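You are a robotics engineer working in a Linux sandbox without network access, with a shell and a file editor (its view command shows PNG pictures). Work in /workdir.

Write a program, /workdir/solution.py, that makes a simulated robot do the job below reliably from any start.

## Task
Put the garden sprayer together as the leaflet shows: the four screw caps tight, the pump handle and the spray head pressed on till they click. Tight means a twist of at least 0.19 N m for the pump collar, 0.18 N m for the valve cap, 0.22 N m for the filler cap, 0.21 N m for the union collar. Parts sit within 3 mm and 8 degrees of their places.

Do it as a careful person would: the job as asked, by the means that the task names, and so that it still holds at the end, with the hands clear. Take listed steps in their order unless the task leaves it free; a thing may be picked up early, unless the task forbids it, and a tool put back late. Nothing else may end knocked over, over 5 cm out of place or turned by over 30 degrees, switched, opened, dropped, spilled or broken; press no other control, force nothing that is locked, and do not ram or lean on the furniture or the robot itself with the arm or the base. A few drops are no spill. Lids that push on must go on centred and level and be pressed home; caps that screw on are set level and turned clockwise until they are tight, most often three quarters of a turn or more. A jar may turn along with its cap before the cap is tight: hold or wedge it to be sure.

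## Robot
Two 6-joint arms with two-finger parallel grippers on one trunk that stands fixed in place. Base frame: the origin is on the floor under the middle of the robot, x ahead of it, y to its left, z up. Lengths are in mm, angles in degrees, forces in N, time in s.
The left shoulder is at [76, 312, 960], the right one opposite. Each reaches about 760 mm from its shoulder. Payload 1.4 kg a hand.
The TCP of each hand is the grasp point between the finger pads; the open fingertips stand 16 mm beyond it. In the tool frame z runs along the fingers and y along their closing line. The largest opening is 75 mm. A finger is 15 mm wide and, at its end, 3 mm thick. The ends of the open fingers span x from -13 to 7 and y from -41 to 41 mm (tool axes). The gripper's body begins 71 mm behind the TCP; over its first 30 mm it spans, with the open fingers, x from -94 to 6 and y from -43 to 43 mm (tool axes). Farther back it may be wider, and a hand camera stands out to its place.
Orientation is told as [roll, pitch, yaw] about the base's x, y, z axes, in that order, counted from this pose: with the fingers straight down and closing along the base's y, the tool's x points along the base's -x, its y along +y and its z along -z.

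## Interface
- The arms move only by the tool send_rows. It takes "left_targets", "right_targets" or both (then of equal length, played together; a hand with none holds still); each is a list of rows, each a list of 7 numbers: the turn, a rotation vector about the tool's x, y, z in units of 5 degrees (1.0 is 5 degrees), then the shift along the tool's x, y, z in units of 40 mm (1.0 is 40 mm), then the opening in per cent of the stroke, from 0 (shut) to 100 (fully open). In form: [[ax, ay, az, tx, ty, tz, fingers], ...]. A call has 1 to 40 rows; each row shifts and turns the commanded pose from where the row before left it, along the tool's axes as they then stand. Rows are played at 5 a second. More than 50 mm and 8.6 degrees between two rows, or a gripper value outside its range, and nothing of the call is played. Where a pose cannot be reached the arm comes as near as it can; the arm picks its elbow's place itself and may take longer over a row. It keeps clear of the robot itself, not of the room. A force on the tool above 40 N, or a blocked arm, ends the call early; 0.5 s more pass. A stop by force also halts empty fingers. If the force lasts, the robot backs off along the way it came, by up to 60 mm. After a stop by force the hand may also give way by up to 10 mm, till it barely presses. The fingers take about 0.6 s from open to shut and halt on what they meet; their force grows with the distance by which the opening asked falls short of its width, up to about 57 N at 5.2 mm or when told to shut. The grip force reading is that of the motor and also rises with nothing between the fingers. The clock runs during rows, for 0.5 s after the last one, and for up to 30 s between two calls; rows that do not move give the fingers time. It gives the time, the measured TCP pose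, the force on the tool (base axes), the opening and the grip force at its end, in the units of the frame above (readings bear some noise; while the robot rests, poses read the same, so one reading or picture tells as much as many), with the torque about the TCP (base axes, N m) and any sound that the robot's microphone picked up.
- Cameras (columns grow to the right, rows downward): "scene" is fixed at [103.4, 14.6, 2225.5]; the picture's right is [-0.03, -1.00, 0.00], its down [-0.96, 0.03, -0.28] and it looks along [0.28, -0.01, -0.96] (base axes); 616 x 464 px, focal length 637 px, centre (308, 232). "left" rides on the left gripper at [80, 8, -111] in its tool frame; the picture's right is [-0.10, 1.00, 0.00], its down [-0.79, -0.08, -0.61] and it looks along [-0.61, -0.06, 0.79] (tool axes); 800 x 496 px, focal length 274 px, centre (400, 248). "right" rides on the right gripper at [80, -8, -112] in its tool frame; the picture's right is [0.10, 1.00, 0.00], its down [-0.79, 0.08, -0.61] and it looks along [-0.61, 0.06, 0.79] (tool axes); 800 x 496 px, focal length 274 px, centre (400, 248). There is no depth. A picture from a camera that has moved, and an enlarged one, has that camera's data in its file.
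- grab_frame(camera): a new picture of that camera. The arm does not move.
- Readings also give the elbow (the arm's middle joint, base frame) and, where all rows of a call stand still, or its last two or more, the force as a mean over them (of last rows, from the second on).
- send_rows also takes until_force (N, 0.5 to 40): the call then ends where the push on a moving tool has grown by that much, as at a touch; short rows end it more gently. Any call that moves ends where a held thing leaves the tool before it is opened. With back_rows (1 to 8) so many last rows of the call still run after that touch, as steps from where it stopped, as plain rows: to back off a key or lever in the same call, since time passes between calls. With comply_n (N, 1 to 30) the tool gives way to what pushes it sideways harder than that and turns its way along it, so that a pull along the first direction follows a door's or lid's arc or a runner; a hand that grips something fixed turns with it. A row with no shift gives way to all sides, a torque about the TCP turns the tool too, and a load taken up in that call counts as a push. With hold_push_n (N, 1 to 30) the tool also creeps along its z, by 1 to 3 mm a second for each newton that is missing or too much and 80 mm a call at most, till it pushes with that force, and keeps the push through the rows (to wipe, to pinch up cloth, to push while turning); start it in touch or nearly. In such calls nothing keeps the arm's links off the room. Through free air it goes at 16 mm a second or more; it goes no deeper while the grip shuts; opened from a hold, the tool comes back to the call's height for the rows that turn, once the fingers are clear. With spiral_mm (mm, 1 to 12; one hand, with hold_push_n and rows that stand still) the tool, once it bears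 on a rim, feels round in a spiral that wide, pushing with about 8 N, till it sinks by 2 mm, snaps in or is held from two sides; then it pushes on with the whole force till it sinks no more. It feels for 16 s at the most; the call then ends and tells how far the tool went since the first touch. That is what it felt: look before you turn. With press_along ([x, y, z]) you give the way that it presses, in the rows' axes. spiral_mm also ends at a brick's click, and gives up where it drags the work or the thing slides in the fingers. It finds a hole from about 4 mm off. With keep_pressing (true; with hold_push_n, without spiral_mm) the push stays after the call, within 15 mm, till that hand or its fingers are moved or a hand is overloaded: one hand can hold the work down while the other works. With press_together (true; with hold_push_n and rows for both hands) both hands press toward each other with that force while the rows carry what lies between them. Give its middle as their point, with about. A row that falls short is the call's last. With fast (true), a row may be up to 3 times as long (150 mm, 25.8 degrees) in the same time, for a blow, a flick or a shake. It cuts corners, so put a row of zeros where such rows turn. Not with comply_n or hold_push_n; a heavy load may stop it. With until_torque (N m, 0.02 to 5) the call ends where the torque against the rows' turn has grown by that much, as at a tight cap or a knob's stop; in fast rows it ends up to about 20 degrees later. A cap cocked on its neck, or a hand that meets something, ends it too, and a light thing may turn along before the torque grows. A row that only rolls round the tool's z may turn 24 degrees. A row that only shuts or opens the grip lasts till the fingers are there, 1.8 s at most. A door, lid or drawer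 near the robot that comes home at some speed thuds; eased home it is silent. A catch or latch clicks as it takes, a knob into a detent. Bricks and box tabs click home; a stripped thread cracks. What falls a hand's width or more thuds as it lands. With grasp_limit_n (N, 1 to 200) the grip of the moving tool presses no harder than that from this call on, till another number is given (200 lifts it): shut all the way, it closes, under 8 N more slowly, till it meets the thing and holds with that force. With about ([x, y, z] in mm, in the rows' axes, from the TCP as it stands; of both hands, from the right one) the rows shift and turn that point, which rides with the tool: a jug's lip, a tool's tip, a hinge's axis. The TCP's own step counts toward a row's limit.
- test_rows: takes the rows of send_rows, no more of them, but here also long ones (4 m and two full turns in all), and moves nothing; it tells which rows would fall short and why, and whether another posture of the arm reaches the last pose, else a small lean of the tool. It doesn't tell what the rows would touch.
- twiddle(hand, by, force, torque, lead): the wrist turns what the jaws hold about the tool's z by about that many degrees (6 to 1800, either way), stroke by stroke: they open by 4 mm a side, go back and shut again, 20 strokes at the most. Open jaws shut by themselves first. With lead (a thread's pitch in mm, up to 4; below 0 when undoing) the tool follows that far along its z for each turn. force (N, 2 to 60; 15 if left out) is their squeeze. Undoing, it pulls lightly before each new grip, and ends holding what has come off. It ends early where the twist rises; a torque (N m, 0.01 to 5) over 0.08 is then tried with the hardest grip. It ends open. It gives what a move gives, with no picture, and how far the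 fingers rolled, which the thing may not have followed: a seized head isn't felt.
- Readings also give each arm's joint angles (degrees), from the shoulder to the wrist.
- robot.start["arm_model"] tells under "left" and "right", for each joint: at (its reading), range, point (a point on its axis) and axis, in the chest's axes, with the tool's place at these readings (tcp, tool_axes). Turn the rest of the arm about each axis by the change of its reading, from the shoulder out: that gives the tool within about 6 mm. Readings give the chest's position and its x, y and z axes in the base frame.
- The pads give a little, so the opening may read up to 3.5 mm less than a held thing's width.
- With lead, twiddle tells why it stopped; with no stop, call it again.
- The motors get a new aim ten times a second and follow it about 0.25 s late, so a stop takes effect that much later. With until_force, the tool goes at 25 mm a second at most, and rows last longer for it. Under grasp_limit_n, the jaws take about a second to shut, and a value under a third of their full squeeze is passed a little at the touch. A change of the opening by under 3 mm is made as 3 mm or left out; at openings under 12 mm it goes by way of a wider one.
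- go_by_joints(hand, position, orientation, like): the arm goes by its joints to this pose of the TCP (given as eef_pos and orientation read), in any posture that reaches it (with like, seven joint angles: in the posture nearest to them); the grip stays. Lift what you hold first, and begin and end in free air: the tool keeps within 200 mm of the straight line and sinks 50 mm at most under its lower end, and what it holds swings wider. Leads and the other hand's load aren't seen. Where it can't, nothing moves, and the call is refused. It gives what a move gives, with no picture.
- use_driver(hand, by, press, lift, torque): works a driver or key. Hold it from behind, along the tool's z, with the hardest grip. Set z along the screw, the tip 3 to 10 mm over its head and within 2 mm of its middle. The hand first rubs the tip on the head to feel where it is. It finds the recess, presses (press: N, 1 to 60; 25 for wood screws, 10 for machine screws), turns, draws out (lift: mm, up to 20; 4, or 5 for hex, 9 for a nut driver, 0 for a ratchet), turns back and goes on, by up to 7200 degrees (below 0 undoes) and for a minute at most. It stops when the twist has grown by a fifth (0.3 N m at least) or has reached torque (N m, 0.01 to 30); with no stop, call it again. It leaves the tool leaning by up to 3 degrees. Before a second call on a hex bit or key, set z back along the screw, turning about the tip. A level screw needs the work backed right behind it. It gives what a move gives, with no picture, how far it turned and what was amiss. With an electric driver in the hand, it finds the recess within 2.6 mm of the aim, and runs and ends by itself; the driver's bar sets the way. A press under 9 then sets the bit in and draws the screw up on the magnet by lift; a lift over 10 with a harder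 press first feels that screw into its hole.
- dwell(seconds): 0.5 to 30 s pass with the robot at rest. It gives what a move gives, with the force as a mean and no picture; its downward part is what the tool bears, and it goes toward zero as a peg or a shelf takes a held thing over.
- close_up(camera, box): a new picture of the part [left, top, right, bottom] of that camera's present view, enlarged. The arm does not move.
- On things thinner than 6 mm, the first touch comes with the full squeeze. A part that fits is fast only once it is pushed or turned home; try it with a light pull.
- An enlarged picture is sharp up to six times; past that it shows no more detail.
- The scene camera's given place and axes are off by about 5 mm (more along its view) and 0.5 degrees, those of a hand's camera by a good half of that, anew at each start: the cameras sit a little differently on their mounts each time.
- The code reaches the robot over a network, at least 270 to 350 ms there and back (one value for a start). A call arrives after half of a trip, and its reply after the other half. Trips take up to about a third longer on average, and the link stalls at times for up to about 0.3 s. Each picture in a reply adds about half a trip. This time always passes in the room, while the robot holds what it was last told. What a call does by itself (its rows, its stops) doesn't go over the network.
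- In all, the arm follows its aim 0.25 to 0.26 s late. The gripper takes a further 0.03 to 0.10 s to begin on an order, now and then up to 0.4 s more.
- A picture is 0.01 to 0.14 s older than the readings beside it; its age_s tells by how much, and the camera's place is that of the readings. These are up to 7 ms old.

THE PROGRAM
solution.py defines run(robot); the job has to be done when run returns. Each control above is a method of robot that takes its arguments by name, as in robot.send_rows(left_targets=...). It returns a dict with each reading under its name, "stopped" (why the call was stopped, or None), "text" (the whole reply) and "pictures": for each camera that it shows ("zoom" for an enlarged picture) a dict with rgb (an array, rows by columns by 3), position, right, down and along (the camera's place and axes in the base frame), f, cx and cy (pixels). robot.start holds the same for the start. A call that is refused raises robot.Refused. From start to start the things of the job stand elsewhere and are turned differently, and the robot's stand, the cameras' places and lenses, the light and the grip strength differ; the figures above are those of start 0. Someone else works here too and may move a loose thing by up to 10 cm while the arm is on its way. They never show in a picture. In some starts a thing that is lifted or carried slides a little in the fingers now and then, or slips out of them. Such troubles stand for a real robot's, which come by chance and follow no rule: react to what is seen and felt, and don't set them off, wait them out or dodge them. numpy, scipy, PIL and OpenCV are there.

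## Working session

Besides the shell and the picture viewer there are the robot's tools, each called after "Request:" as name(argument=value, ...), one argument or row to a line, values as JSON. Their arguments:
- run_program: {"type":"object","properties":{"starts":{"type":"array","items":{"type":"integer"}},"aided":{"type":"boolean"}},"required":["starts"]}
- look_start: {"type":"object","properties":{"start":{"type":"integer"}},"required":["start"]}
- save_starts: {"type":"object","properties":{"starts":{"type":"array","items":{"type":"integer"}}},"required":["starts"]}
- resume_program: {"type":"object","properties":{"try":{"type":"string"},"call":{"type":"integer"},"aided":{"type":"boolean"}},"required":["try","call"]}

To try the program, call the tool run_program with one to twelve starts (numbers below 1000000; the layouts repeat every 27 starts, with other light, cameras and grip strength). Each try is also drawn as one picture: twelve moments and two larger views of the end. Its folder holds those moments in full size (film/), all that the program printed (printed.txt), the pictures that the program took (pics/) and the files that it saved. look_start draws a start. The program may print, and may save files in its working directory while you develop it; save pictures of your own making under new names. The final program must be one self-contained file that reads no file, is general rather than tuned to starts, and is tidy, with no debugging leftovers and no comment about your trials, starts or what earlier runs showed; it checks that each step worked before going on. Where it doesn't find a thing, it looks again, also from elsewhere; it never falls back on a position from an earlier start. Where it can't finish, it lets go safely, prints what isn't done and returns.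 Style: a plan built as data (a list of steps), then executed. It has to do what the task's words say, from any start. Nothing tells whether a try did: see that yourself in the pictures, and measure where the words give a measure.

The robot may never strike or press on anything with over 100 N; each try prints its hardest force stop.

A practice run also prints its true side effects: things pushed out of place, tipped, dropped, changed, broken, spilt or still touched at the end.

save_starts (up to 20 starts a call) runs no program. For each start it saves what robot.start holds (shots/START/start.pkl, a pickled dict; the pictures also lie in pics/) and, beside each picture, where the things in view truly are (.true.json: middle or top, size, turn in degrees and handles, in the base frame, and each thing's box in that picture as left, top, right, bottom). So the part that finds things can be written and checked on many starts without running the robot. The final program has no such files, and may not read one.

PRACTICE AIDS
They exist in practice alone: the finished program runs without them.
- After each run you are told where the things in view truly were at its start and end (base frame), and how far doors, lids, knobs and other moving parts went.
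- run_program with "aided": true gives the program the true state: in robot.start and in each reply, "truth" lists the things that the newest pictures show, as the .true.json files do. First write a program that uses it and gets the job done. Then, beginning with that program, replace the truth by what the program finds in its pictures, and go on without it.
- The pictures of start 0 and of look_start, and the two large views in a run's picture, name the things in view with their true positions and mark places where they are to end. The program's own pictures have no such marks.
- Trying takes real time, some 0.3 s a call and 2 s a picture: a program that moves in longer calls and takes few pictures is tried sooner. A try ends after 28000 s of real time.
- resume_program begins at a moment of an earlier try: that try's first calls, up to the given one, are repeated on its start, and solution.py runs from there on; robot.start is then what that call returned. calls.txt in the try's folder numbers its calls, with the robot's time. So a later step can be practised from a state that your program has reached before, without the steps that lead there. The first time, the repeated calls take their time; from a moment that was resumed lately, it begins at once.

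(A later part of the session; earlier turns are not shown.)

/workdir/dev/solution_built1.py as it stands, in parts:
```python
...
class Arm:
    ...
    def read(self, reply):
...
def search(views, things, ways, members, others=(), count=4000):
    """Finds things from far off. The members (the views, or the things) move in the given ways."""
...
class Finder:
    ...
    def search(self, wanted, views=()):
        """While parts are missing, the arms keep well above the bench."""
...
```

View /tmp/b.jpg

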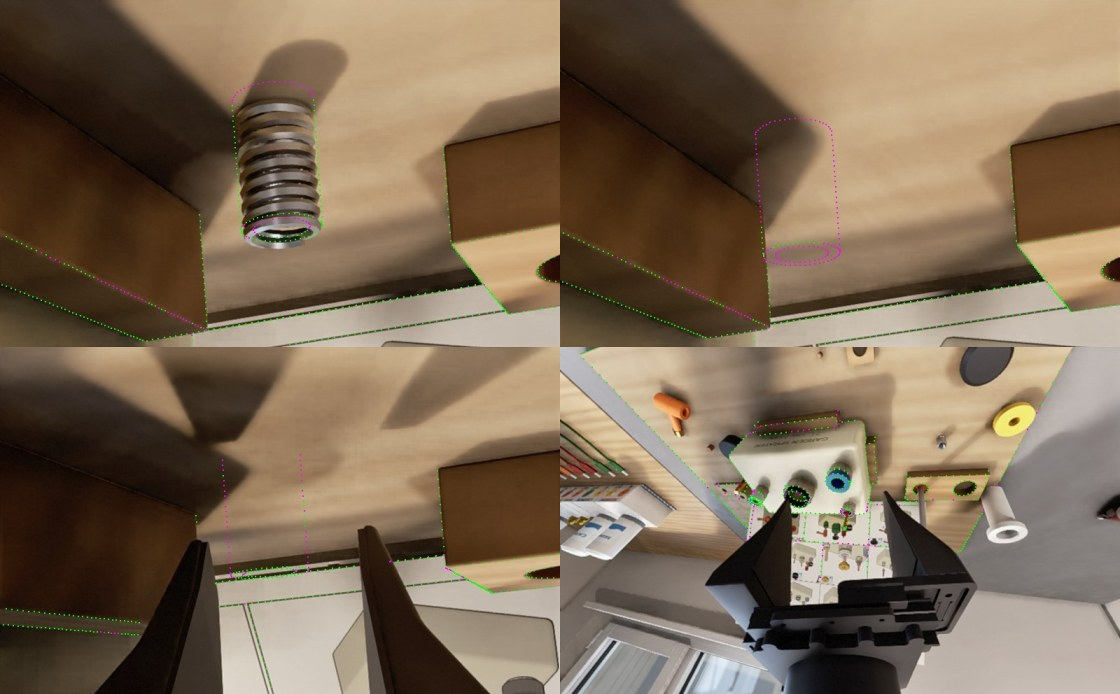

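View /tmp/a.jpg

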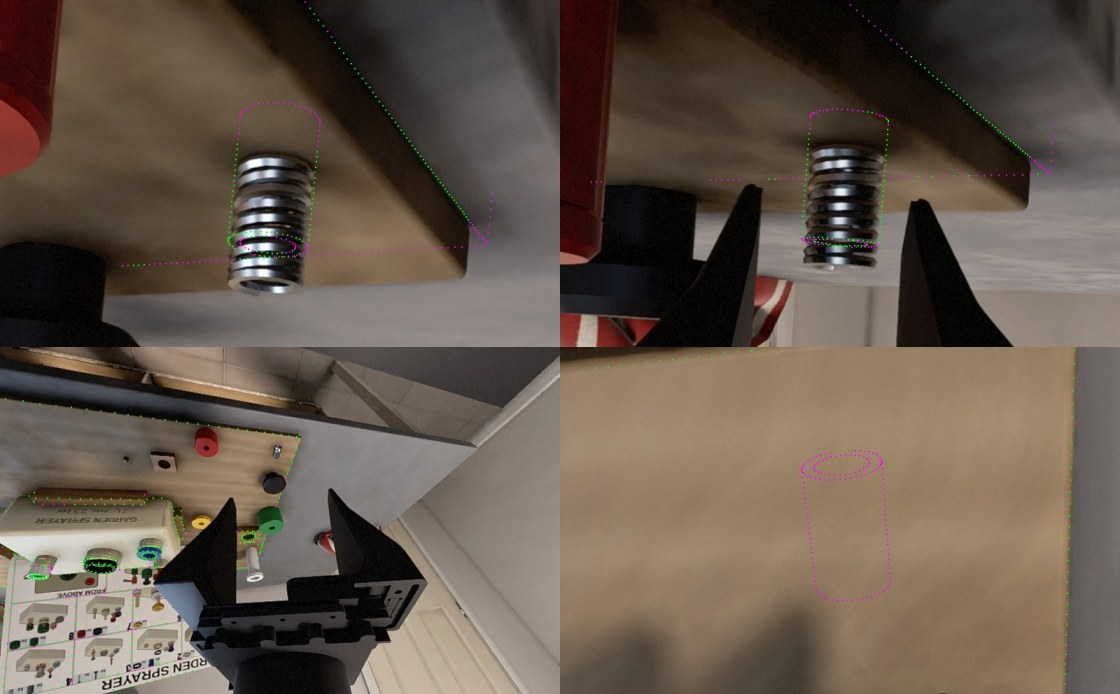

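```bash
cd /workdir; cat > /tmp/st.py <<'E'
import re,glob,numpy as np,collections
D=collections.defaultdict(list)
for f in sorted(glob.glob('runs/03[478]_*/log.txt')):
    L=open(f).read().split('\n');n=0
    for l in L:
        if 'STEP' in l: n=0;step=l
        m=re.search(r'look (.*) \((\S+), (\d+)\) \[(.*?)\] (\S+) nudge \((\S+),',l)
        if m and 'fit the' in step:
            D[m[1],n%2].append([float(m[2])]+[float(x) for x in m[4].split()]+[float(m[6]),int(f[5:8]),int(re.search(r'start(\d+)',f)[1])]);n+=1
for k in sorted(D):
    a=np.array(D[k]);a=a[a[:,0]>0.34];h=np.hypot(a[:,1],a[:,2])
    print(k,len(a),'sup %.2f/%.2f'%(np.median(a[:,0]),a[:,0].min()),'h',np.percentile(h,[50,90,100]).round(1),'z',np.percentile(a[:,3],[0,10,50,90,100]).round(1),'nudge',np.percentile(a[:,4],[50,90,100]).round(1))
np.set_printoptions(suppress=True,precision=2)
print(np.array([a for a in D['spring',0] if a[5]==38]))
print(np.array([a for a in D['spring',1] if a[5]==38]))
E
python /tmp/st.py; grep -h "^\[.*\] spring \(left\|right\)" runs/038*/log.txt | cut -c17-130
```

```text
('barrel', 0) 24 sup 0.96/0.88 h [1.2 2.4 2.8] z [-1.6 -0.6  0.2  0.7  1.3] nudge [1.8 2.6 4.6]
('barrel', 1) 24 sup 0.96/0.84 h [0.6 1.5 2.2] z [-0.7 -0.6 -0.3  0.1  0.3] nudge [1.7 2.8 5.1]
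('bush', 0) 21 sup 0.86/0.81 h [1.  1.5 2. ] z [-0.6 -0.1  0.1  0.6  1.2] nudge [1.8 3.3 4.8]
('bush', 1) 21 sup 0.97/0.80 h [0.8 1.3 2. ] z [-0.9 -0.7 -0.2  0.2  0.4] nudge [2.3 3.1 4.3]
('dip tube', 0) 22 sup 0.86/0.77 h [1.6 2.3 2.5] z [-0.6 -0.4  0.1  0.4  0.6] nudge [1.7 2.3 2.7]
('dip tube', 1) 22 sup 0.90/0.76 h [0.5 1.2 1.7] z [-0.7 -0.4  0.1  0.3  0.4] nudge [1.9 2.5 2.9]
('filler cap', 0) 29 sup 0.97/0.45 h [1.  1.4 2.3] z [-2.5 -0.2  0.   0.8  1.9] nudge [1.5 4.  5.1]
('filler cap', 1) 28 sup 0.94/0.75 h [0.7 1.3 2. ] z [-0.6 -0.4  0.   0.6  1.3] nudge [1.9 4.  6.9]
('handle', 0) 19 sup 0.89/0.79 h [0.9 2.3 3.4] z [-0.6 -0.3  0.2  0.8  1.3] nudge [2.6 5.8 7.8]
('handle', 1) 19 sup 0.86/0.71 h [0.4 1.1 2.4] z [-0.8 -0.5 -0.1  0.2  0.6] nudge [2.7 5.9 8.9]
('head', 0) 19 sup 0.96/0.85 h [0.6 2.8 4. ] z [-1.  -0.3  0.4  1.   2.2] nudge [1.9 3.  3.5]
('head', 1) 19 sup 0.94/0.87 h [0.3 0.7 1.3] z [-0.5 -0.4 -0.   0.2  0.4] nudge [2.  2.7 4.2]
('pin', 0) 22 sup 0.98/0.91 h [1.1 2.  3.1] z [-0.7 -0.4  0.2  0.7  0.8] nudge [1.6 2.5 3.7]
('pin', 1) 22 sup 0.95/0.89 h [0.7 1.6 4.2] z [-1.2 -0.6 -0.1  0.7  1.4] nudge [1.9 3.1 4.8]
('pump collar', 0) 23 sup 0.96/0.49 h [ 1.   2.8 11.1] z [-2.  -0.4  0.3  1.3  3.6] nudge [1.9 4.  4.8]
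('pump collar', 1) 21 sup 0.94/0.83 h [0.5 1.2 3.8] z [-0.5 -0.2  0.   0.3  1.5] nudge [2.  4.2 4.5]
('riser', 0) 21 sup 0.94/0.92 h [0.6 0.9 2. ] z [-1.5 -0.8 -0.2  0.6  1.2] nudge [1.1 1.7 2.1]
('riser', 1) 21 sup 0.96/0.91 h [0.3 1.  1.1] z [-0.4 -0.3  0.   0.4  0.7] nudge [1.4 1.8 2. ]
('rod', 0) 21 sup 0.96/0.89 h [1.8 4.  6. ] z [-0.8 -0.4  0.3  0.9  3.8] nudge [1.2 1.8 2.1]
('rod', 1) 21 sup 0.98/0.90 h [0.5 1.2 1.8] z [-0.5 -0.2  0.3  1.   1.9] nudge [1.6 2.1 2.3]
('seal', 0) 27 sup 0.88/0.67 h [0.8 1.8 2.6] z [-1.3 -0.8 -0.   0.5  2.3] nudge [1.7 3.9 5. ]
('seal', 1) 27 sup 0.86/0.66 h [0.6 1.4 1.7] z [-0.8 -0.3 -0.   0.4  0.7] nudge [2.1 4.6 5.5]
('sieve', 0) 23 sup 0.96/0.90 h [0.8 1.1 1.8] z [-1.2 -0.5  0.3  0.7  1.7] nudge [1.7 2.6 4.8]
('sieve', 1) 23 sup 0.95/0.87 h [0.5 1.  1.1] z [-1.  -0.5 -0.1  0.2  0.7] nudge [1.9 2.8 5.1]
('spring', 0) 31 sup 0.77/0.38 h [1.8 6.4 8.6] z [-2.  -0.8  0.4  1.3  2.4] nudge [1.4 2.7 3.7]
('spring', 1) 29 sup 0.81/0.36 h [1.6 3.6 5.1] z [-2.2 -0.8 -0.   1.9  3.1] nudge [2.3 3.7 4.5]
('union collar', 0) 20 sup 0.93/0.86 h [0.9 2.1 2.8] z [-1.4 -0.4  0.1  0.4  0.6] nudge [1.4 2.6 3.7]
('union collar', 1) 20 sup 0.96/0.89 h [0.6 1.  1.4] z [-0.3 -0.2  0.1  0.6  0.8] nudge [1.9 3.  3.9]
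('valve cap', 0) 22 sup 0.99/0.93 h [1.3 2.5 2.7] z [-1.3 -0.3  0.   0.3  1. ] nudge [1.8 2.8 6.1]
('valve cap', 1) 22 sup 0.96/0.88 h [0.8 1.4 3.3] z [-1.6 -0.5 -0.2  0.1  1.5] nudge [2.  4.5 6.8]
[[  0.93  -0.8   -2.9    1.22   2.12  38.   164.  ]
 [  0.72   2.5   -1.52   0.38   0.81  38.   169.  ]
 [  0.69   1.45  -0.26   0.05   2.01  38.   174.  ]
 [  0.62  -8.1    2.19   1.31   1.39  38.   176.  ]
 [  0.06   0.42  -8.29   1.09   1.01  38.   176.  ]
 [  0.88  -1.51   1.03   1.2    2.06  38.   176.  ]
 [  0.02   1.68   1.3    0.1    1.45  38.   177.  ]
 [  0.8    0.53   0.05   0.54   2.55  38.   177.  ]
 [  0.86  -1.1    0.23   0.68   0.89  38.   178.  ]
 [  0.85  -0.4    0.53   0.67   0.85  38.   178.  ]
 [  0.79  -0.51  -0.32   0.09   1.31  38.   178.  ]
 [  0.49   0.42  -5.32   2.36   3.63  38.   182.  ]
 [  0.     0.    -0.     0.     0.72  38.   182.  ]
 [  0.85  -1.49   0.85   1.18   1.24  38.   182.  ]
 [  0.71   1.11   2.79  -0.06   3.24  38.   184.  ]
 [  0.62  -4.95  -6.99   1.33   2.74  38.   187.  ]
 [  0.71  -1.25  -0.75   1.69   1.24  38.   187.  ]
 [  0.79  -0.95   3.18   0.12   1.43  38.   188.  ]]
[[  0.88  -0.47  -2.01  -0.52   3.7   38.   164.  ]
 [  0.69  -1.5    0.43   0.45   1.08  38.   169.  ]
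 [  0.96  -2.22  -2.73   0.56   2.06  38.   174.  ]
 [  0.41  -0.78  -1.39  -1.01   1.18  38.   176.  ]
 [  0.9   -3.83   3.37   3.14   3.21  38.   176.  ]
 [  0.75   1.65   0.35  -0.66   2.96  38.   177.  ]
 [  0.89  -3.96   1.3    1.96   3.14  38.   178.  ]
 [  0.9   -3.77   0.79   1.94   3.37  38.   178.  ]
 [  0.72   0.04  -0.41  -0.01   1.51  38.   178.  ]
 [  0.52  -0.03  -0.27   2.54   4.52  38.   182.  ]
 [  0.88  -0.61  -0.63  -0.07   1.38  38.   182.  ]
 [  0.7   -0.94  -0.96  -0.47   4.55  38.   184.  ]
 [  0.91  -0.7   -2.08  -0.95   3.88  38.   187.  ]
 [  0.75  -1.24   3.01  -0.39   3.08  38.   188.  ]]
spring right (1.0, 6.2, 50, 19.7, 8, 9.0) 0.51 28 [ 42.55  33.32 111.97 -17.47   2.62   0.77]
spring left (1.0, 6.2, 50, 19.7, 8, 9.0) 0.56 28 [-15.39  17.34 141.73 -31.66  -3.71   6.24]
spring right (1.0, 6.2, 50, 19.7, 8, 9.0) 0.53 28 [ 42.12  34.26 108.98 -13.94   6.31  -0.52]
spring left (1.0, 6.2, 50, 19.7, 8, 9.0) 0.54 28 [-26.76  45.57  86.07  -0.27   7.69  -6.88]
spring left (1.0, 6.2, 50, 19.7, 8, 9.0) 0.54 28 [-27.21  45.61  86.69  -0.62   8.34  -6.77]
spring left (1.0, 6.2, 50, 19.7, 8, 9.0) 0.6 28 [-14.29  38.19 100.6   -4.62 -20.13  18.2 ]
spring left (1.0, 6.2, 42, 19.7, 8, 9.5) 0.51 28 [-24.78  30.2  109.29   1.5   -1.92   2.68]
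spring right (1.0, 6.2, 35, 17.7, 8, 10.5) 0.52 28 [52.3  38.77 89.38 17.52 -2.11  3.94]
spring left (1.0, 6.2, 50, 19.7, 8, 9.0) 0.51 28 [-20.79  29.54 118.83 -18.56  -0.04   1.03]
spring left (1.0, 6.2, 50, 19.7, 8, 9.0) 0.52 28 [-22.44  30.37 117.64 -18.04   4.65  -2.69]
spring left (1.0, 6.2, 90, 17.7, 13.5, 9.0) 1.58 28 [-21.49  68.88  28.49  82.79   1.48  -1.6 ]
spring right (1.0, 6.2, 50, 19.7, 8, 9.0) 0.51 28 [61.37 41.85 93.96 -0.78 -1.06 -0.39]
spring left (1.0, 6.2, 90, 17.7, 13.5, 9.0) 0.93 28 [-18.51  26.56 107.2   46.25  -0.88 -13.89]
spring left (1.0, 6.2, 80, 17.7, 13.5, 9.0) 0.74 28 [-30.45  50.43  66.93  72.23  -2.51  -4.86]
spring right (1.0, 6.2, 42, 24.7, 8, 4.5) 0.72 28 [56.08 38.76 96.56  3.9   1.71 -2.63]
spring right (1.0, 6.2, 50, 19.7, 8, 9.0) 0.51 28 [ 45.44  24.89 128.26 -25.6   -0.86   4.37]
spring right (1.0, 6.2, 50, 19.7, 8, 9.0) 0.51 28 [ 45.26  24.2  129.02 -25.55  -0.49   4.4 ]
spring left (1.0, 6.2, 42, 19.7, 8, 9.5) 0.78 28 [  8.73   6.91 139.46  21.76 -39.63  74.22]
```

```bash
cd /workdir; cat src/g_arm.py
```

```text
from f_shapes import *
from hooks import log, draw, S  #D

# --------------------------------------------------------------------------------------
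# One arm: its readings, its rows and its camera
# --------------------------------------------------------------------------------------


class Trouble(Exception):
    """A step did not go as it should."""


class Impasse(Trouble):
    """A trouble that trying the step again would not mend."""


def camera_pose(picture):
    axes = np.column_stack([picture["right"], picture["down"], picture["along"]])
    return pose(picture["position"], Rotation.from_matrix(axes).as_matrix())


class Arm:
    """Poses given to an arm and told by it are true ones, in the bench's frame.

    Friction keeps each motor short of its aim by a band, on the side that it came from, the
    load adds a lag, and the link trails the motor by the gear's play. The arm keeps track of
    all three, and aims beyond the posture that is wanted.
    """

    BANDS = np.array([0.04, 0.11, 0.09, 0.66, 0.51, 0.50])
    BANDS_PER_LEAN = np.array([0, 0.0043, 0, 0, 0, 0])
    PLAY = np.array([0.12, 0.06, 0.02, 0.01, 0.075, 0.045])
    # Degrees for each N m by which the motors yield, and by which the links bend beyond them.
    GIVE = np.array([0.11, 0.105, 0.145, 4.65, 4.65, 4.65])
    FLEX = np.array([0.04, 0.045, 0.07, 0.24, 0.24, 0.1])
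    MOST_GIVE = 19.0

    def __init__(self, robot, side, bench):
        self.robot, self.side = robot, side
        start = robot.start
        self.chain = Chain(start["arm_model"][side], np.array(start["chest position"], float))
        self.read(start)
        self.angles = self.motors
        self.first_picture = start["pictures"][side]
        self.mount = inv(self.told) @ camera_pose(self.first_picture)
        self.calibration = Calibration(self.chain, self.mount, bench)
        self.aim, self.lag, self.unsure = self.angles.copy(), np.zeros(6), 9.0
        self.asked, self.adrift = STROKE, True
        self.load, self.in_hand, self.grasp, self.least_opening, self.way_out = None, np.eye(4), None, 0.0, None
        self.nudge = np.eye(4)

    def read(self, reply):
        def mine(name):
            return np.array(reply[f"{self.side}_{name}"], float)
        turn = Rotation.from_euler("xyz", mine("orientation"), degrees=True).as_matrix()
        self.told = pose(mine("eef_pos"), turn @ TOOL_DOWN)
        self.motors = self.chain.angles(self.told)
        self.opening = float(mine("gripper_width"))
        self.joint_readings = mine("joint angles").tolist()
        self.force, self.moment = mine("contact_force"), mine("moment")
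        self.sound = str(reply.get("heard", ""))

    # ---- where it is

    def tools(self, angles):
        return self.nudge @ self.calibration.camera(angles) @ inv(self.mount)

    @property
    def tool(self):
        return self.tools(self.angles)

    @property
    def camera(self):
        return self.tool @ self.mount

    def postures(self, tools):
        """Angles for an array of tool poses, and how far each is from the arm's limits."""
        flanges = inv(self.nudge) @ np.asarray(tools) @ self.mount @ inv(self.calibration.mount())
        return self.calibration.postures(flanges)

    def posture(self, tool):
        return self.postures(tool[None])[0][0]

    def trail(self, origin):
        """Lets the links follow the motors from where they were."""
        self.angles = np.clip(origin, self.motors - self.PLAY, self.motors + self.PLAY)
        if self.load:
            self.load.pose = self.tool @ self.in_hand

    def locate(self, camera):
        """Takes the camera's pose as seen, for the moves near the present posture."""
        self.nudge = camera @ inv(self.calibration.camera(self.angles))
        if self.load:
            self.load.pose = self.tool @ self.in_hand

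    def take(self, part, grasp):
        """Takes note of a part that the fingers have shut on, and so have centred or squashed."""
        self.load, self.grasp, self.in_hand, part.state = part, grasp, inv(self.tool) @ part.pose, "held"
        self.in_hand[1, 3] -= apply(self.in_hand, grasp.point)[1]
        self.least_opening = self.opening - min(0.5 * self.opening, 8.0)
        if part.soft:
            line = self.in_hand[1, :3]
            part.solids[0].place = pose(rotation=np.eye(3) - (1 - (self.opening + 0.5) / grasp.width) * np.outer(line, line))

    def unload(self):
        self.load.solids[0].place = np.eye(4)
        self.load.lose()
        self.load = None

    def hold(self, place):
        """Takes the load's pose as seen."""
        self.load.pose, self.in_hand = place, inv(self.tool) @ place

    def link_balls(self, angles):
        """Balls that fill the links, for an array of postures."""
        joints = self.chain.frames(angles + self.calibration.values[:6])[0]
        joints = apply(self.calibration.stand(), joints)
        balls = [np.concatenate([joints[:, link] + share * (joints[:, link + 1] - joints[:, link]),
                                 np.full((len(joints), 1), radius)], 1)
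                 for link, shares, radius in ((1, (0.3, 0.55, 0.8), 55), (2, np.linspace(0, 1, 7), 46), (3, (0.5,), 42))
                 for share in shares]
        return np.stack(balls, 1)

    def balls(self, angles, opening, doubt=0.0):
        """Balls that fill the hand and the links, for an array of postures."""
        hand, tools = hand_balls(opening), self.tools(angles)
        hand[:, 3] += doubt * np.clip(-hand[:, 2], 0, 100)
        centres = hand[:, :3] @ np.swapaxes(tools[:, :3, :3], 1, 2) + tools[:, None, :3, 3]
        hands = np.concatenate([centres, np.broadcast_to(hand[:, 3:], centres.shape[:2] + (1,))], 2)
        return np.concatenate([hands, self.link_balls(angles)], 1)

    def blinds(self, angles=None, opening=None):
        """The hand and the links, as things that hide others."""
        angles = self.angles if angles is None else angles
        links = self.link_balls(angles[None])[0, :, :3]
        tubes = [Lathe([(0, -35), (38, -35), (38, length + 35), (0, length + 35)], axis_pose(a, b - a))
                 for a, b in ((links[0], links[3]), (links[3], links[9]), (links[9], links[10]))
                 for length in [np.linalg.norm(b - a)]]
        solids = hand_solids(self.opening if opening is None else opening)
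        return [Thing("hand", solids, self.tools(angles), crisp=False), Thing("links", tubes, crisp=False)]

    # ---- moving

    def bands(self, angles):
        return self.BANDS + self.BANDS_PER_LEAN * max(angles[1], 0)

    def aims(self, postures, openings):
        """Aims that take the joints through the postures, with the fingers' openings.

        Also tells in which sense each joint moves last, and from where.
        """
        aims, widths, now, sense, origin = [self.aim], [], self.angles, np.zeros(6), self.angles
        for wanted, opening in zip(postures, openings):
            aim = aims[-1]
            if wanted is not None:
                moved = np.abs(wanted - now) > 0.02 + 0.15 * self.BANDS
                origin = np.where(moved & (np.sign(wanted - now) != sense), now, origin)
                sense, now = np.where(moved, np.sign(wanted - now), sense), np.where(moved, wanted, now)
                aim = now + self.lag + (self.bands(now) + self.PLAY) * sense
            distance, turn = gap(*self.chain.tool(np.array([aims[-1], aim])))
            count = 1 + int(max(distance / 42, turn / 7.5))
            aims += list(np.linspace(aims[-1], aim, count + 1)[1:])
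            widths += [opening] * count
        return np.array(aims), widths, sense, origin

    def play(self, postures, openings=None, touching=False, **options):
        """Moves through the postures; None holds still. Tells why it was stopped, if it was."""
        openings = [self.asked] * len(postures) if openings is None else openings
        aims, widths, sense, origin = self.aims(postures, openings)
        tools = self.chain.tool(aims)
        steps = np.linalg.inv(tools[:-1]) @ tools[1:]
        rows = np.column_stack([np.degrees(rotvec(steps[:, :3, :3])) / 5, steps[:, :3, 3] / 40,
                                100 * np.clip(np.array(widths) / STROKE, 0, 1)]).round(7)
        before = self.told
        for first in range(0, len(rows), 40):
            reply = self.robot.send_rows(**{self.side + "_targets": rows[first:first + 40].tolist()}, **options)
            self.read(reply)
            if self.load and ("snap" in self.sound or "click" in self.sound):
                self.load.clicked = True
            halted = reply["stopped"] or ("out of reach" in reply["text"] and "out of reach")
            if halted:
                if self.load:
                    self.read(self.robot.dwell(seconds=1.0))
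                break
        self.trail(origin)
        self.aim, self.asked = aims[-1], widths[-1]
        if halted:
            self.aim, self.adrift = self.motors + self.lag, True
        elif not touching and sense.any():
            self.learn_lag(sense, gap(before, self.told)[0])
        if self.load and self.opening < self.least_opening:
            name = self.load.name
            self.unload()
            raise Trouble(f"the {name} has slipped out of the fingers")
        return halted

    def learn_lag(self, sense, distance):
        """Each move ends with some scatter, so the lag is averaged over those at one place.

        A stop resets the robot's commanded pose; the next free move shows where that lies.
        """
        behind, bands = self.aim - self.motors - self.lag, self.bands(self.motors)
        surplus = behind - np.where(sense, bands * sense, np.clip(behind, -bands, bands))
        if self.adrift or np.abs(surplus).max() > 1.5:
            self.aim, self.adrift = self.aim - surplus, True
            return
        self.unsure += 0.03 + (distance / 60) ** 2 + 4 * (np.abs(surplus).max() > 0.8)
        gain = self.unsure / (self.unsure + 1)
        self.lag, self.unsure = np.clip(self.lag + gain * surplus, -1.2, 1.2), gain

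    def resync(self):
        """Sets the robot's commanded pose anew, to where the arm is."""
        turn = Rotation.from_matrix(self.told[:3, :3] @ TOOL_DOWN).as_euler("xyz", degrees=True)
        aim = self.motors
        try:
            self.read(self.robot.go_by_joints(hand=self.side, position=self.told[:3, 3].tolist(),
                                              orientation=turn.tolist(), like=self.joint_readings))
        except self.robot.Refused as refusal:
            log("resync refused", refusal)  #D
            return
        self.aim, self.lag, self.unsure, self.adrift = aim, np.zeros(6), 9.0, False

    def line(self, tool, pace, start=None):
        """Postures along the straight line to a tool pose, pace mm apart at the most."""
        start = self.tool if start is None else start
        distance, turn = gap(start, tool)
        count = 1 + int(max(distance / pace, turn / min(6.0, pace / 2)))
        postures, slack = self.postures([blend(start, tool, (i + 1) / count) for i in range(count)])
        if slack.min() < -0.5:
            raise Trouble(f"the {self.side} arm can't reach that far")
        return list(postures)

    def slide(self, tool, pace=10.0, **options):
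        return self.play(self.line(tool, pace) + [None], **options)

    def approach(self, tool, run_up, point=None, within=0.8, tries=4):
        """Comes to a pose by a run-up, again and again till a point of it is near enough.

        The joints' friction is then alike each time, and the same when the move goes on.
        """
        point = tool[:3, 3] if point is None else point
        for _ in range(tries):
            start = shifted(tool, run_up)
            self.play(self.line(start, 7.0) + self.line(tool, 3.5, start) + [None])
            miss = apply(self.tool @ inv(tool), point) - point
            log("   approach", miss, gap(self.tool, tool)[1], self.aim - self.motors)  #D
            if np.linalg.norm(miss * [1, 1, 0.5]) < within:
                return

    def upright_at(self, spot, height):
        """The tool pose that puts the held part upright over a spot, with its foot at a height."""
        foot = self.load.pose[:3, 3]
        return shifted(turned(self.tool, swing(self.load.axis, UP), foot), [*spot[:2], height] - foot)

    def hover(self, spot, height):
        self.approach(self.upright_at(spot, height), 9 * UP, spot + UP * height, 0.7)

    def wiggle(self, tool, radius):
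        """Moves round a pose in a spiral, and back to it."""
        turns = np.linspace(0, 4 * np.pi, 25)
        radii = radius * np.interp(turns, [0, 2 * np.pi, 3.6 * np.pi, 4 * np.pi], [0.3, 0.8, 1, 0])
        tools = [shifted(tool, [r * np.cos(a), r * np.sin(a), 0]) for r, a in zip(radii, turns)]
        self.play(list(self.postures(tools)[0]) + [None], touching=True)

    def swing_round(self, start, spot, first, last, pitch=0.0):
        """Postures that turn the tool clockwise round a spot, from one angle to another."""
        angles = np.linspace(first, last, 2 + int(abs(last - first) / 6))
        return list(self.postures([shifted(turned(start, -np.radians(a) * UP, spot), -UP * pitch * a / 360)
                                   for a in angles[1:]])[0])

    def twist(self, spot):
        """The torque, in N m, that the hand meets against a clockwise turn round a spot."""
        return self.moment[2] + np.cross(self.tool[:3, 3] - spot, self.force)[2] / 1000

    def levers(self, point):
        """The joints' torques for each unit of force at a point of the hand, and of torque."""
        points, axes, told = self.chain.frames(self.motors)
        return np.hstack([np.cross(axes, apply(told @ inv(self.tool), point) - points) / 1000, axes])

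    def torques(self):
        return self.levers(self.tool[:3, 3]) @ [*self.force, *self.moment]

    def press(self, most, lowest):
        """Pushes the held part down ever harder, till it clicks or is at the lowest height, and eases off."""
        start, steer, part = self.tool, np.zeros(6), self.load
        for force in np.arange(2, most + 1):
            if self.bear(start, steer, force, 0.3):
                return
            if part.clicked or part.pose[2, 3] < lowest or np.abs(self.aim - self.motors).max() > self.MOST_GIVE:
                break
        for force in min(force, self.force[2]) * np.array([0.65, 0.35, 0.1, 0]):
            if self.bear(start, steer, max(force, 0), 0.0):
                return

    def bear(self, start, steer, force, sink):
        """Loads the joints for a force straight down, and steers against lean and sideways push."""
        tool = pose([*start[:2, 3] + steer[:2], min(self.tool[2, 3], start[2, 3]) - sink], rot(steer[3:]) @ start[:3, :3])
        torques = force * self.levers(self.load.pose[:3, 3])[:, 2]
        halted = self.play([self.posture(tool) - (self.GIVE + self.FLEX) * torques, None], touching=True)
        strained = self.motors + self.lag - self.GIVE * self.torques()
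        if np.abs(self.aim - strained).max() > 12:
            log("AIM LOST", self.aim - strained)  #D
            self.aim, self.adrift, halted = strained, True, "the robot has set its commanded pose anew"
        self.angles = self.motors + self.FLEX * self.torques()
        self.load.pose = self.tool @ self.in_hand
        steer[:2] += 0.15 * (self.force[:2] - np.clip(self.force[:2], -1.5, 1.5))
        steer[3:] += 0.4 * twist_between(self.tool, start)[3:]
        log("  bear", force, self.load.pose[:3, 3], np.degrees(swing(self.load.axis, UP))[:2], self.force, self.aim - self.motors, self.load.clicked)  #D
        return halted or np.linalg.norm((self.tool - start)[:2, 3]) > 8

    def grip(self, opening, **options):
        return self.play([None] * 2, [opening] * 2, **options)

    # ---- looking

    def picture(self, frame):
        """A picture that is taken with the arm at rest."""
        for _ in range(4):
            reply = self.robot.close_up(camera=self.side, box=frame) if frame else self.robot.grab_frame(camera=self.side)
            picture = reply["pictures"]["zoom" if frame else self.side]
            if gap(camera_pose(picture), self.told @ self.calibration.given_mount)[0] < 2.4:
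                break
            log("  unsteady", gap(camera_pose(picture), self.told @ self.calibration.given_mount))  #D
            self.read(self.robot.dwell(seconds=0.5))
            self.trail(self.angles)
        return picture

    def frame(self, point, field):
        whole = View(self.first_picture, self.camera)
        middle, depth = whole.project(point)
        size = whole.size * np.clip(field * whole.f / depth / whole.size[1], 1 / 6, 1)
        corner = np.clip(middle - size / 2, 0, whole.size - size)
        return [int(v) for v in (*corner, *(corner + size))]

    def look(self, point=None, field=None, others=()):
        """A view: the whole picture, or one that shows field mm (its height) round a point."""
        picture = self.picture(None if point is None else self.frame(point, field))
        view = View(picture, self.camera, self.blinds() + list(others))
        for blind in view.blinds:
            eye = apply(inv(blind.pose), view.eye[None])
            blind.solids = [solid for solid in blind.solids if solid.distance(eye)[0] > 15]
        return view
```

```bash
cd /workdir; for s in 187 184; do echo "== $s"; awk '/STEP.*fit the seal/{f=1} /STEP.*fit the pin/{f=0} f' runs/038_start$s/log.txt | grep -v "orient\|sink\|pic \|approach\|sweep\|inspect" | sed -E 's/([0-9]\.[0-9]{2})[0-9]+/\1/g; s/^\[ *[0-9]+ +[0-9]+ (c[0-9]+)\]/\1/; s/ +/ /g' | cut -c1-150 | head -48; done; for f in runs/03[478]*/log.txt; do grep -A14 "\] seal \(left\|right\)" $f | grep "\] seal \|gripped" | sed -E 's/.*(seal .*\)).*/\1/; s/.*gripped/g/' | tr '\n' ' ' ; echo $f | cut -c6-17; done
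```

```text
== 187
c106 STEP 1 fit the seal
c106 seal right (1.0, 20.3, 35, 15.5, 8, 5.0) 0.66 28 [ 28.17 30.48 102.83 19.42 26.15 -39.04]
c107 travel left 1 14 [1.21 0.1 ] False
c108 travel right 2 18 [3.26 0.11] False
c110 look seal (0.95, 120) [-0.64 -1.05 0.31] 0.34 nudge (0.97, 0.52)
c113 look seal (0.95, 144) [-0.62 -0.39 0.2 ] 0.23 nudge (2.09, 0.81)
c113 at grasp [ 0.75 -0.48 1.02 -0.28 -0.18 -0.4 ]
c114 gripped 37.4 of 40.6
c115 TEXT stopped in row 5 (right hand): the held thing left the tool; the commanded pose is now the measured one
c116 TROUBLE fit the seal : the seal has slipped out of the fingers
c118 STEP 1 fit the seal
c120 travel right 1 17 [0.72 0.18] False
c121 travel left 1 19 [4.23 0.62] False
c124 travel right 1 9 [2.14 0.69] False
c126 finding seal [-143.24 69.06 783.97] 1.16 [-1.51 -0.2 0.25 73.03] True
c127 travel right 2 15 [2.54 0.68] False
c130 travel left 1 4 [1.35 0.33] False
c134 travel left 1 6 [3. 0.58] False
c136 finding seal [-143.44 70.57 768.06] 179.71 [38.8 0.39 0.68 70.01] True
c136 seal right (1.0, 20.3, 35, 15.5, 8, 5.0) 0.64 28 [ 28.61 29.76 104.93 16.38 24.32 -35.14]
c137 travel left 1 20 [5.9 0.7] False
c138 travel right 1 12 [3.8 0.38] False
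c140 look seal (0.95, 120) [ 0.25 -0.63 -0.35] 0.18 nudge (1.67, 0.44)
c143 look seal (0.95, 145) [-0.34 0.13 0.43] 0.27 nudge (1.25, 0.57)
c144 at grasp [ 0.51 0.27 1.01 0.03 -0.11 -0.05]
c145 gripped 34.2 of 40.6
c146 TEXT stopped in row 5 (right hand): the held thing left the tool; the commanded pose is now the measured one
c147 TROUBLE fit the seal : the seal has slipped out of the fingers
c149 STEP 1 fit the seal
c151 travel right 1 17 [1.73 0.64] False
c152 travel left 1 18 [10.67 1.31] False
c154 travel left 1 3 [2.48 0.39] False
c157 travel right 1 10 [1.2 0.44] False
c159 finding seal [-142.99 70.75 783.7 ] 1.06 [-1.16 -0.17 0.22 66.7 ] True
c160 travel left 3 23 [2.63 0.36] False
c163 travel left 3 24 [0.48 0.37] False
c166 travel right 1 5 [1.94 0.73] False
c168 finding seal [-143.8 70.41 768.02] 179.79 [45.77 0.43 0.7 71.24] True
c168 seal right (1.0, 20.3, 35, 15.5, 8, 5.0) 0.64 28 [ 28.9 29.57 105.19 15.96 23.28 -33.75]
c169 travel left 1 17 [1.47 0.39] False
c170 travel right 1 10 [2.26 0.17] False
c172 look seal (0.94, 120) [ 0.43 -0.35 -0.28] 0.41 nudge (1.22, 0.38)
c175 look seal (0.95, 123) [-0.53 -0.04 0.25] 0.28 nudge (1.39, 0.51)
c177 at grasp [-0.3 -0.25 -0.22 -0.16 -0.1 0.21]
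c178 gripped 29.3 of 40.6
c179 TEXT stopped in row 6 (right hand): the held thing left the tool; the commanded pose is now the measured one
c180 TROUBLE fit the seal : the seal has slipped out of the fingers
c182 STEP 1 fit the seal
== 184
c131 STEP 1 fit the seal
c131 seal right (1.0, 20.3, 42, 15.5, 8, 5.5) 0.52 28 [53.36 47.01 78.46 13.59 3.56 -3.91]
c132 travel left 1 16 [0.96 0.17] False
c133 travel right 1 12 [1.85 0.44] False
c135 look seal (0.89, 175) [ 1.02 -0.1 0.32] 0.55 nudge (4.23, 0.79)
c138 look seal (0.79, 126) [-0.57 -0.31 -0.16] 0.34 nudge (4.82, 0.85)
c139 at grasp [-0.42 0.22 -0.89 0.05 0.13 0.05]
c140 gripped 20.2 of 40.6
c143 travel right 3 42 [1.79 0.12] False
c145 travel left 1 19 [2.66 0.38] False
c148 sight (0.80, 230) None off [ 0.33 0.18 866.51] guide None lean [ 0.12 -1.49] F [ 4. 0.1 -0.5] hand [11.28 0.24 18.9 ]
c153 sight (0.68, 223) None off [ 0.3 -0.06 858.04] guide None lean [-0.03 0.25] F [0.1 0.1 1.4] hand [11.34 0.23 18.86]
c156 sight (0.58, 157) None off [ 0.29 -0.01 852.61] guide None lean [ 0.31 -0.1 ] F [-1.6 -0.8 2.7] hand [11.9 0.17 18.27]
c160 sight (0.60, 161) None off [ 0.69 -0.13 852.51] guide None lean [ 0.46 -0.05] F [-1.6 -0.8 2.7] hand [11.6 0.22 18.78]
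c164 sight (0.58, 162) None off [ 0.91 -0.34 852.53] guide None lean [ 0.29 -0.01] F [-1.6 -0.8 2.7] hand [11.71 0.16 18.73]
c166 TROUBLE fit the seal : the seal isn't seen in the hand
c169 travel left 1 19 [2.08 0.38] False
c170 travel right 2 25 [0.97 0.3 ] False
c177 STEP 1 fit the seal
c178 travel right 1 10 [0.66 0.53] False
c179 travel right 1 7 [1.27 0.61] False
c182 travel right 1 6 [2.51 0.7 ] False
c184 finding seal [-118.57 -124.46 768.53] 0.26 [34.48 0.31 0.79 26.47] True
c184 seal right (1.0, 20.3, 42, 15.5, 8, 5.5) 0.53 28 [ 5.22 21.5 127.1 -9.19 4.16 -4.97]
c185 travel right 1 9 [1.17 0.27] False
c187 look seal (0.95, 119) [-0.08 0.18 -0.08] 0.49 nudge (1.23, 0.30)
c190 look seal (0.91, 126) [ 0.61 0.77 -0.14] 0.26 nudge (1.19, 0.26)
c191 at grasp [-0.66 0.16 -0.05 0.12 0.24 0.2 ]
c192 gripped 19.9 of 40.6
c193 TEXT stopped in row 6 (right hand): the held thing left the tool; the commanded pose is now the measured one
c194 TROUBLE fit the seal : the seal has slipped out of the fingers
c196 STEP 1 fit the seal
c198 travel right 1 11 [2.43 0.27] False
c199 travel right 1 8 [0.76 0.25] False
c202 travel right 1 7 [2.19 0.31] False
c204 finding seal [-113.28 -119.34 799.67] 2.24 [-1.74 -0.43 0.19 35.45] True
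c205 travel right 1 10 [2.73 0.45] False
c208 travel right 2 19 [1.47 0.21] False
c211 travel right 1 7 [1.15 0.59] False
c214 travel right 1 12 [1.28 0.55] False
c216 finding seal [-126.65 -127.93 781.64] 90.05 [32.7 0.3 0.74 34.62] True
c216 seal right (1.0, 20.3, 80, 14.0, 8, 5.0) 0.68 28 [-2.03 48.68 68.89 72.14 7.44 37.7 ]
c217 travel right 1 15 [4.1 0.66] False
c219 look seal (0.86, 159) [-0.46 0.16 -0.79] 0.23 nudge (0.65, 0.28)
c222 look seal (0.78, 183) [0.11 0.14 0.41] 0.33 nudge (0.79, 0.28)
c222 at grasp [-1.11 -0.48 -0.26 0.3 0.26 0.08]
c223 gripped 20.2 of 40.6
c226 travel right 3 40 [1.19 0.29] False
seal left (1.0, 20.3, 42, 15.5, 8, 5.5) g 20.2 of 40.6 034_start135
seal left (1.0, 20.3, 50, 15.5, 8, 5.5) g 20.3 of 40.6 034_start139
seal right (1.0, 20.3, 50, 15.5, 8, 5.5) g 19.6 of 40.6 034_start140
seal right (1.0, 20.3, 42, 15.5, 8, 5.5) 034_start145
seal right (1.0, 20.3, 42, 15.5, 8, 5.5) g 20.4 of 40.6 034_start152
seal left (1.0, 20.3, 50, 15.5, 8, 5.5) g 20.4 of 40.6 034_start153
seal right (1.0, 20.3, 42, 15.5, 8, 5.5) g 20.0 of 40.6 034_start154
seal right (1.0, 20.3, 42, 15.5, 8, 5.5) g 19.4 of 40.6 034_start156
seal right (1.0, 20.3, 42, 15.5, 8, 5.5) g 26.5 of 40.6 034_start158
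seal left (1.0, 20.3, 42, 15.5, 8, 5.5) g 20.1 of 40.6 034_start159
seal left (1.0, 20.3, 50, 15.5, 8, 5.5) g 20.1 of 40.6 037_start166
seal right (1.0, 20.3, 50, 15.5, 8, 5.5) g 20.2 of 40.6 037_start175
seal right (1.0, 20.3, 42, 15.5, 8, 5.5) g 20.1 of 40.6 038_start164
seal left (1.0, 20.3, 50, 15.5, 8, 5.5) g 19.7 of 40.6 038_start169
seal right (1.0, 20.3, 42, 15.5, 8, 5.5) g 20.3 of 40.6 038_start174
seal right (1.0, 20.3, 42, 15.5, 8, 5.5) g 20.2 of 40.6 038_start176
seal right (1.0, 20.3, 42, 15.5, 8, 5.5) g 20.1 of 40.6 038_start177
seal right (1.0, 20.3, 50, 15.5, 8, 5.5) g 20.3 of 40.6 038_start178
seal left (1.0, 20.3, 50, 15.5, 8, 5.5) g 19.6 of 40.6 038_start182
seal right (1.0, 20.3, 42, 15.5, 8, 5.5) g 20.2 of 40.6 seal right (1.0, 20.3, 42, 15.5, 8, 5.5) g 19.9 of 40.6 seal right (1.0, 20.3, 80, 14.0, 8, 5.0) g 20.2 of 40.6 038_start184
seal right (1.0, 20.3, 35, 15.5, 8, 5.0) g 37.4 of 40.6 seal right (1.0, 20.3, 35, 15.5, 8, 5.0) g 34.2 of 40.6 seal right (1.0, 20.3, 35, 15.5, 8, 5.0) g 29.3 of 40.6 seal right (1.0, 20.3, 35, 15.5, 8, 5.0) g 23.8 of 40.6 038_start187
seal left (1.0, 20.3, 42, 15.5, 8, 5.5) g 25.9 of 40.6 038_start188
```

```bash
cd /workdir; cat src/a_geom.py | sed -n 1,92p | grep -n "^def \|\"\"\"" ; sed -n 100,230p src/f_shapes.py; cat dev/drv.py; cat src/hooks.py
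```

```text
14:def unit(v):
19:def rot(vector):
23:def rotvec(matrix):
27:def pose(position=(0, 0, 0), rotation=None):
35:def inv(T):
39:def apply(T, points):
43:def shifted(T, by):
47:def turned(T, vector, about):
52:def angle_between(a, b):
56:def swing(a, b):
57:    """The shortest turn, as a rotation vector, that takes direction a to b."""
61:def wrap(degrees):
65:def axis_pose(origin, axis, side=None):
66:    """A pose whose z is the axis and whose x points toward side."""
74:def tool_axes(yaw, tilt):
75:    """Tool axes with a level closing line; the fingers lean by tilt toward the heading yaw."""
84:def blend(A, B, share):
89:def gap(A, B):
90:    """Distance in mm and angle in degrees between two poses."""
}
NOZZLE = [(0, 8), (6.05, 8), (6.05, 50.2), (7.9, 50.2), (7.9, 61.1), (5, 64.1), (0, 64.1)]
NOZZLE_PLACE = axis_pose([0, 0, 29.1], [1, 0, 0])


COLOURS = {"sieve": "blue", "seal": "black", "pin": "red", "dip tube": "white", "spring": "steel",
           "barrel": "white", "riser": "brass", "rod": "grey", "bush": "yellow", "filler cap": "black",
           "valve cap": "red", "union collar": "green", "pump collar": "green", "handle": "black",
           "head": "orange"}


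def resting_turns(points, symmetric):
    """The turns with which a body of such points lies still on a level top."""
    count = 181 if symmetric else 3000
    polar = np.linspace(0, np.pi, count) if symmetric else np.arccos(np.linspace(1, -1, count))
    bearing = np.arange(count) * (0 if symmetric else 2.39996)
    downs = np.column_stack([np.sin(polar) * np.cos(bearing), np.sin(polar) * np.sin(bearing), -np.cos(polar)])
    heights = ((points - points.mean(0)) @ downs.T).max(0)
    lowest = [down for down, height in zip(downs, heights) if height <= heights[downs @ down > 0.99].min()]
    if all(abs(down[2]) > 0.2 for down in lowest):
        lowest.append(np.array([1.0, 0, 0]))
    return [axis_pose([0, 0, 0], -down)[:3, :3].T for down in lowest]


def spread_out(points, count):
    """Some of the points, far from each other."""
    chosen, far = [], np.full(len(points), np.inf)
    for _ in range(count):
        chosen.append(points[np.argmax(far)])
        far = np.minimum(far, np.linalg.norm(points - chosen[-1], axis=1))
    return np.array(chosen)


class Part(Thing):
    """A part of the sprayer. Its state is "lost", "loose", "held" or "fitted"."""

    def __init__(self, name):
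        solids = [Lathe(OUTLINES[name])]
        self.round = name != "head"
        super().__init__(name, solids if self.round else solids + [Lathe(NOZZLE, NOZZLE_PLACE)])
        self.state, self.home, self.clear_height = "lost", None, None
        self.placed = self.known = self.trusted = self.amiss = self.threaded = self.clicked = self.fast = False
        self.reversible, self.soft = name in ("seal", "spring"), name == "seal"
        self.crispness, self.pale = 0.35 if name == "spring" else 0.52, COLOURS[name] == "white"
        self.height, self.radius = solids[0].high, solids[0].radius
        self.skin = np.concatenate([solid.surface(4.0) for solid in self.solids])
        self.middle = (self.skin.min(0) + self.skin.max(0)) / 2
        self.size = np.linalg.norm(self.skin - self.middle, axis=1).max()
        self.rests, self.outposts = resting_turns(self.skin, self.round), spread_out(self.skin, 48)

    def lose(self):
        self.state, self.known = "lost", False

    def near_home(self):
        return np.linalg.norm((self.pose - self.home)[:2, 3]) < 25

    def laid(self, turn, spot):
        """The pose with this turn in which it lies on a level top, with its middle over a spot."""
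        place = pose(spot - turn @ self.middle, turn)
        return shifted(place, UP * (spot[2] - apply(place, self.skin)[:, 2].min()))

    def reversed(self, place):
        """The pose in which it lies end for end."""
        return place @ pose(UP * self.height, np.diag([1.0, -1, -1]))

    def play(self):
        """The ways in which it may sit off its place when it is fitted."""
        return twists(self.pose[:3, 3], [0.6, 0.6, 0.3], [0.6, 0.6, 0])

    @property
    def centre(self):
        return apply(self.pose, self.middle)

    @property
    def axis(self):
        return self.pose[:3, 2]


# --------------------------------------------------------------------------------------
# The hand, in the tool's frame
# --------------------------------------------------------------------------------------

STROKE = 75.0


def finger_section(z):
    """The back and front x of a finger at a height, and its inner and outer y from the pad."""
    back = np.interp(-z, [-16, -13, 20, 38, 50, 66], [-6, -7, -40, -62, -88, -96])
    return back, 8.0, max(0.0, -z / 25), np.interp(-z, [-16, 15, 56], [2.8, 6.5, 24.5])


def finger_balls():
    balls = []
    for z in (14.6, 11, 7, 2, -4, -11, -19, -28, -39, -52):
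        back, front, inner, outer = finger_section(z)
        radius = (outer - inner) / 2
        count = 2 + int((front - back - 2 * radius) / max(4.5, 1.5 * radius))
        balls += [(x, inner + radius, z, radius) for x in np.linspace(back + radius, front - radius, count)]
    balls += [(7, finger_section(z)[3] - 2, z, 2.5) for z in range(-28, -68, -6)]
    return np.array(balls + [(x, 14, -65, 11) for x in (-86, -65, -44, -23, -2)])


FINGER_BALLS = finger_balls()
PALM_BALLS = np.array([(x, y, -79, 14) for x in np.linspace(-84, -4, 5) for y in np.linspace(-31, 31, 4)]
                      + [(3, y, z, 6) for y in (-38, 38) for z in (-74, -85)]
                      + [(-44, 0, z, 32) for z in (-108, -135, -162, -188)] + [(-84, 0, -100, 22)]
                      + [(x, 0, -124, 12) for x in (0, 20, 40, 60)] + [(85, 0, -122, 25)], float)


def hand_balls(opening):
    """Balls (x, y, z, radius) that fill the hand."""
    finger = FINGER_BALLS + [0, opening / 2, 0, 0]
    return np.vstack([finger, finger * [1, -1, 1, 1], PALM_BALLS])


def hand_solids(opening):
    def piece(side, heights):
        return Hull([(x, side * (opening / 2 + y), z) for z in heights
                     for x in finger_section(z)[:2] for y in finger_section(z)[2:]])
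    return ([piece(side, heights) for side in (1, -1) for heights in ((13.5, -15), (-15, -38), (-38, -56, -72))]
            + [block((-96, 9), (-44, 44), (-90, -65)), post(-44, 0, 31, -200, -88), block((0, 100), (-18, 18), (-140, -116))])


def finger_outline(opening):
    """The fingers' edges that the hand's own camera sees against the background."""
    lines = [[(7.7, 2.15, 9.8), (8.4, 5.97, -14.2)], [(8.5, 9.23, -23.2), (9.7, 20.73, -53.2)],
             [(6.7, 0.2, 12.8), (6.7, 2.0, 12.8)]]
    if opening > 50:
        lines.append([(-8.3, -0.33, 9.8), (-45.3, 2.49, -26.2)])
    lines = np.array(lines) + [0, opening / 2, 0]
    return Thing("fingers", [Lines(np.vstack([lines, lines * [1, -1, 1]]), [1, 0, 0], OUTLINE)])
import sys,pickle; sys.path.insert(0,'/workdir/src')
from m_plan import *
import m_plan,hooks
NAME={'sieve':'filler sieve','seal':'neck seal','pin':'valve pin','spring':'valve spring','barrel':'pump barrel','riser':'brass riser','rod':'piston rod','bush':'guide bush','handle':'pump handle','head':'spray head'}
def hook(h,step):
    k=PLAN.index(step);log('STEP',k,step)
    if hooks.S.get('save'): pickle.dump(h,open(f'state_c{hooks.S["calls"]}.pkl','wb'))
    if k>hooks.S.get('until',99): raise SystemExit
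hooks.S['hook']=hook
def load(robot,run,calls):
    import glob
    h=pickle.load(open(glob.glob(f'/workdir/runs/{run}*/state_c{calls}.pkl')[0],'rb'));hooks.S['calls']=calls
    for a in h.cell.arms: a.robot=robot
    h.cell.knocks=0
    return h
def go(robot,draw=False,until=99,resume=None):
    robot=hooks.Counted(robot);hooks.S.update(draw=draw,save=True,until=until)
    try:
        if resume:
            h=load(robot,*resume);carry_out(h);[h.cell.park(a) for a in h.cell.arms];print([str(s) for s in left_to_do(h)])
        else: m_plan.run(robot)
    except SystemExit: pass
    import resource;log('END',resource.getrusage(0).ru_maxrss//1024,'MB')
"""Development only: logging and overlays."""
import time, numpy as np, cv2, os
np.set_printoptions(precision=2, suppress=True, linewidth=220, legacy='1.25')
S=dict(t0=time.time(),n=0,calls=0,f=None,draw=True,data=[],hook=lambda *a:None)
def log(*a):
    if S['f'] is None: S['f']=open('log.txt','a')
    print('[%4.0f %3.0f c%d]'%(time.time()-S['t0'],time.process_time(),S['calls']),*[round(x,2) if isinstance(x,float) else x for x in a],file=S['f'],flush=True)
def draw(fit,tag=''):
    if not S['draw']: return
    ims=[]
    for v in fit.views:
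        im=(255*(v.rgb/255.)**.75).astype('u1')
        for g in fit.groups:
            if g.view is v:
                for p,k,t in zip(g.pixels.astype(int),g.hits,g.telling): im[max(p[1]-1,0):p[1]+1,max(p[0]-1,0):p[0]+1]=(0,255,0) if k else (255,0,255) if t else (0,128,255)
        ims.append(cv2.resize(im,(800,496)))
    ims+=[0*ims[0]]*(len(ims)%2 if len(ims)>1 else 0)
    im=ims[0] if len(ims)==1 else np.vstack([np.hstack(ims[i:i+2]) for i in range(0,len(ims),2)])
    os.makedirs('dbg',exist_ok=True);S['n']+=1
    cv2.imwrite('dbg/%03d.jpg'%S['n'],im[...,::-1],[cv2.IMWRITE_JPEG_QUALITY,88]);log('  pic',S['n'],tag)
class Counted:
    def __init__(s,r): s.r=r;s.start=r.start;s.Refused=r.Refused
    def __getattr__(s,n):
        f=getattr(s.r,n)
        def g(**k):
            S['calls']+=1;r=f(**k);S['last']=r
            odd=[l for l in r.get('text','').split('\n') if l and not l.startswith(('left_','right_','time_s','chest','left joints allow','stops so far','right joints allow'))]
            if odd and n not in('close_up','grab_frame'): log('  TEXT',' | '.join(odd)[:400])
            return r
        return g
    def __getstate__(s): return {}
    def __setstate__(s,d): pass
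```

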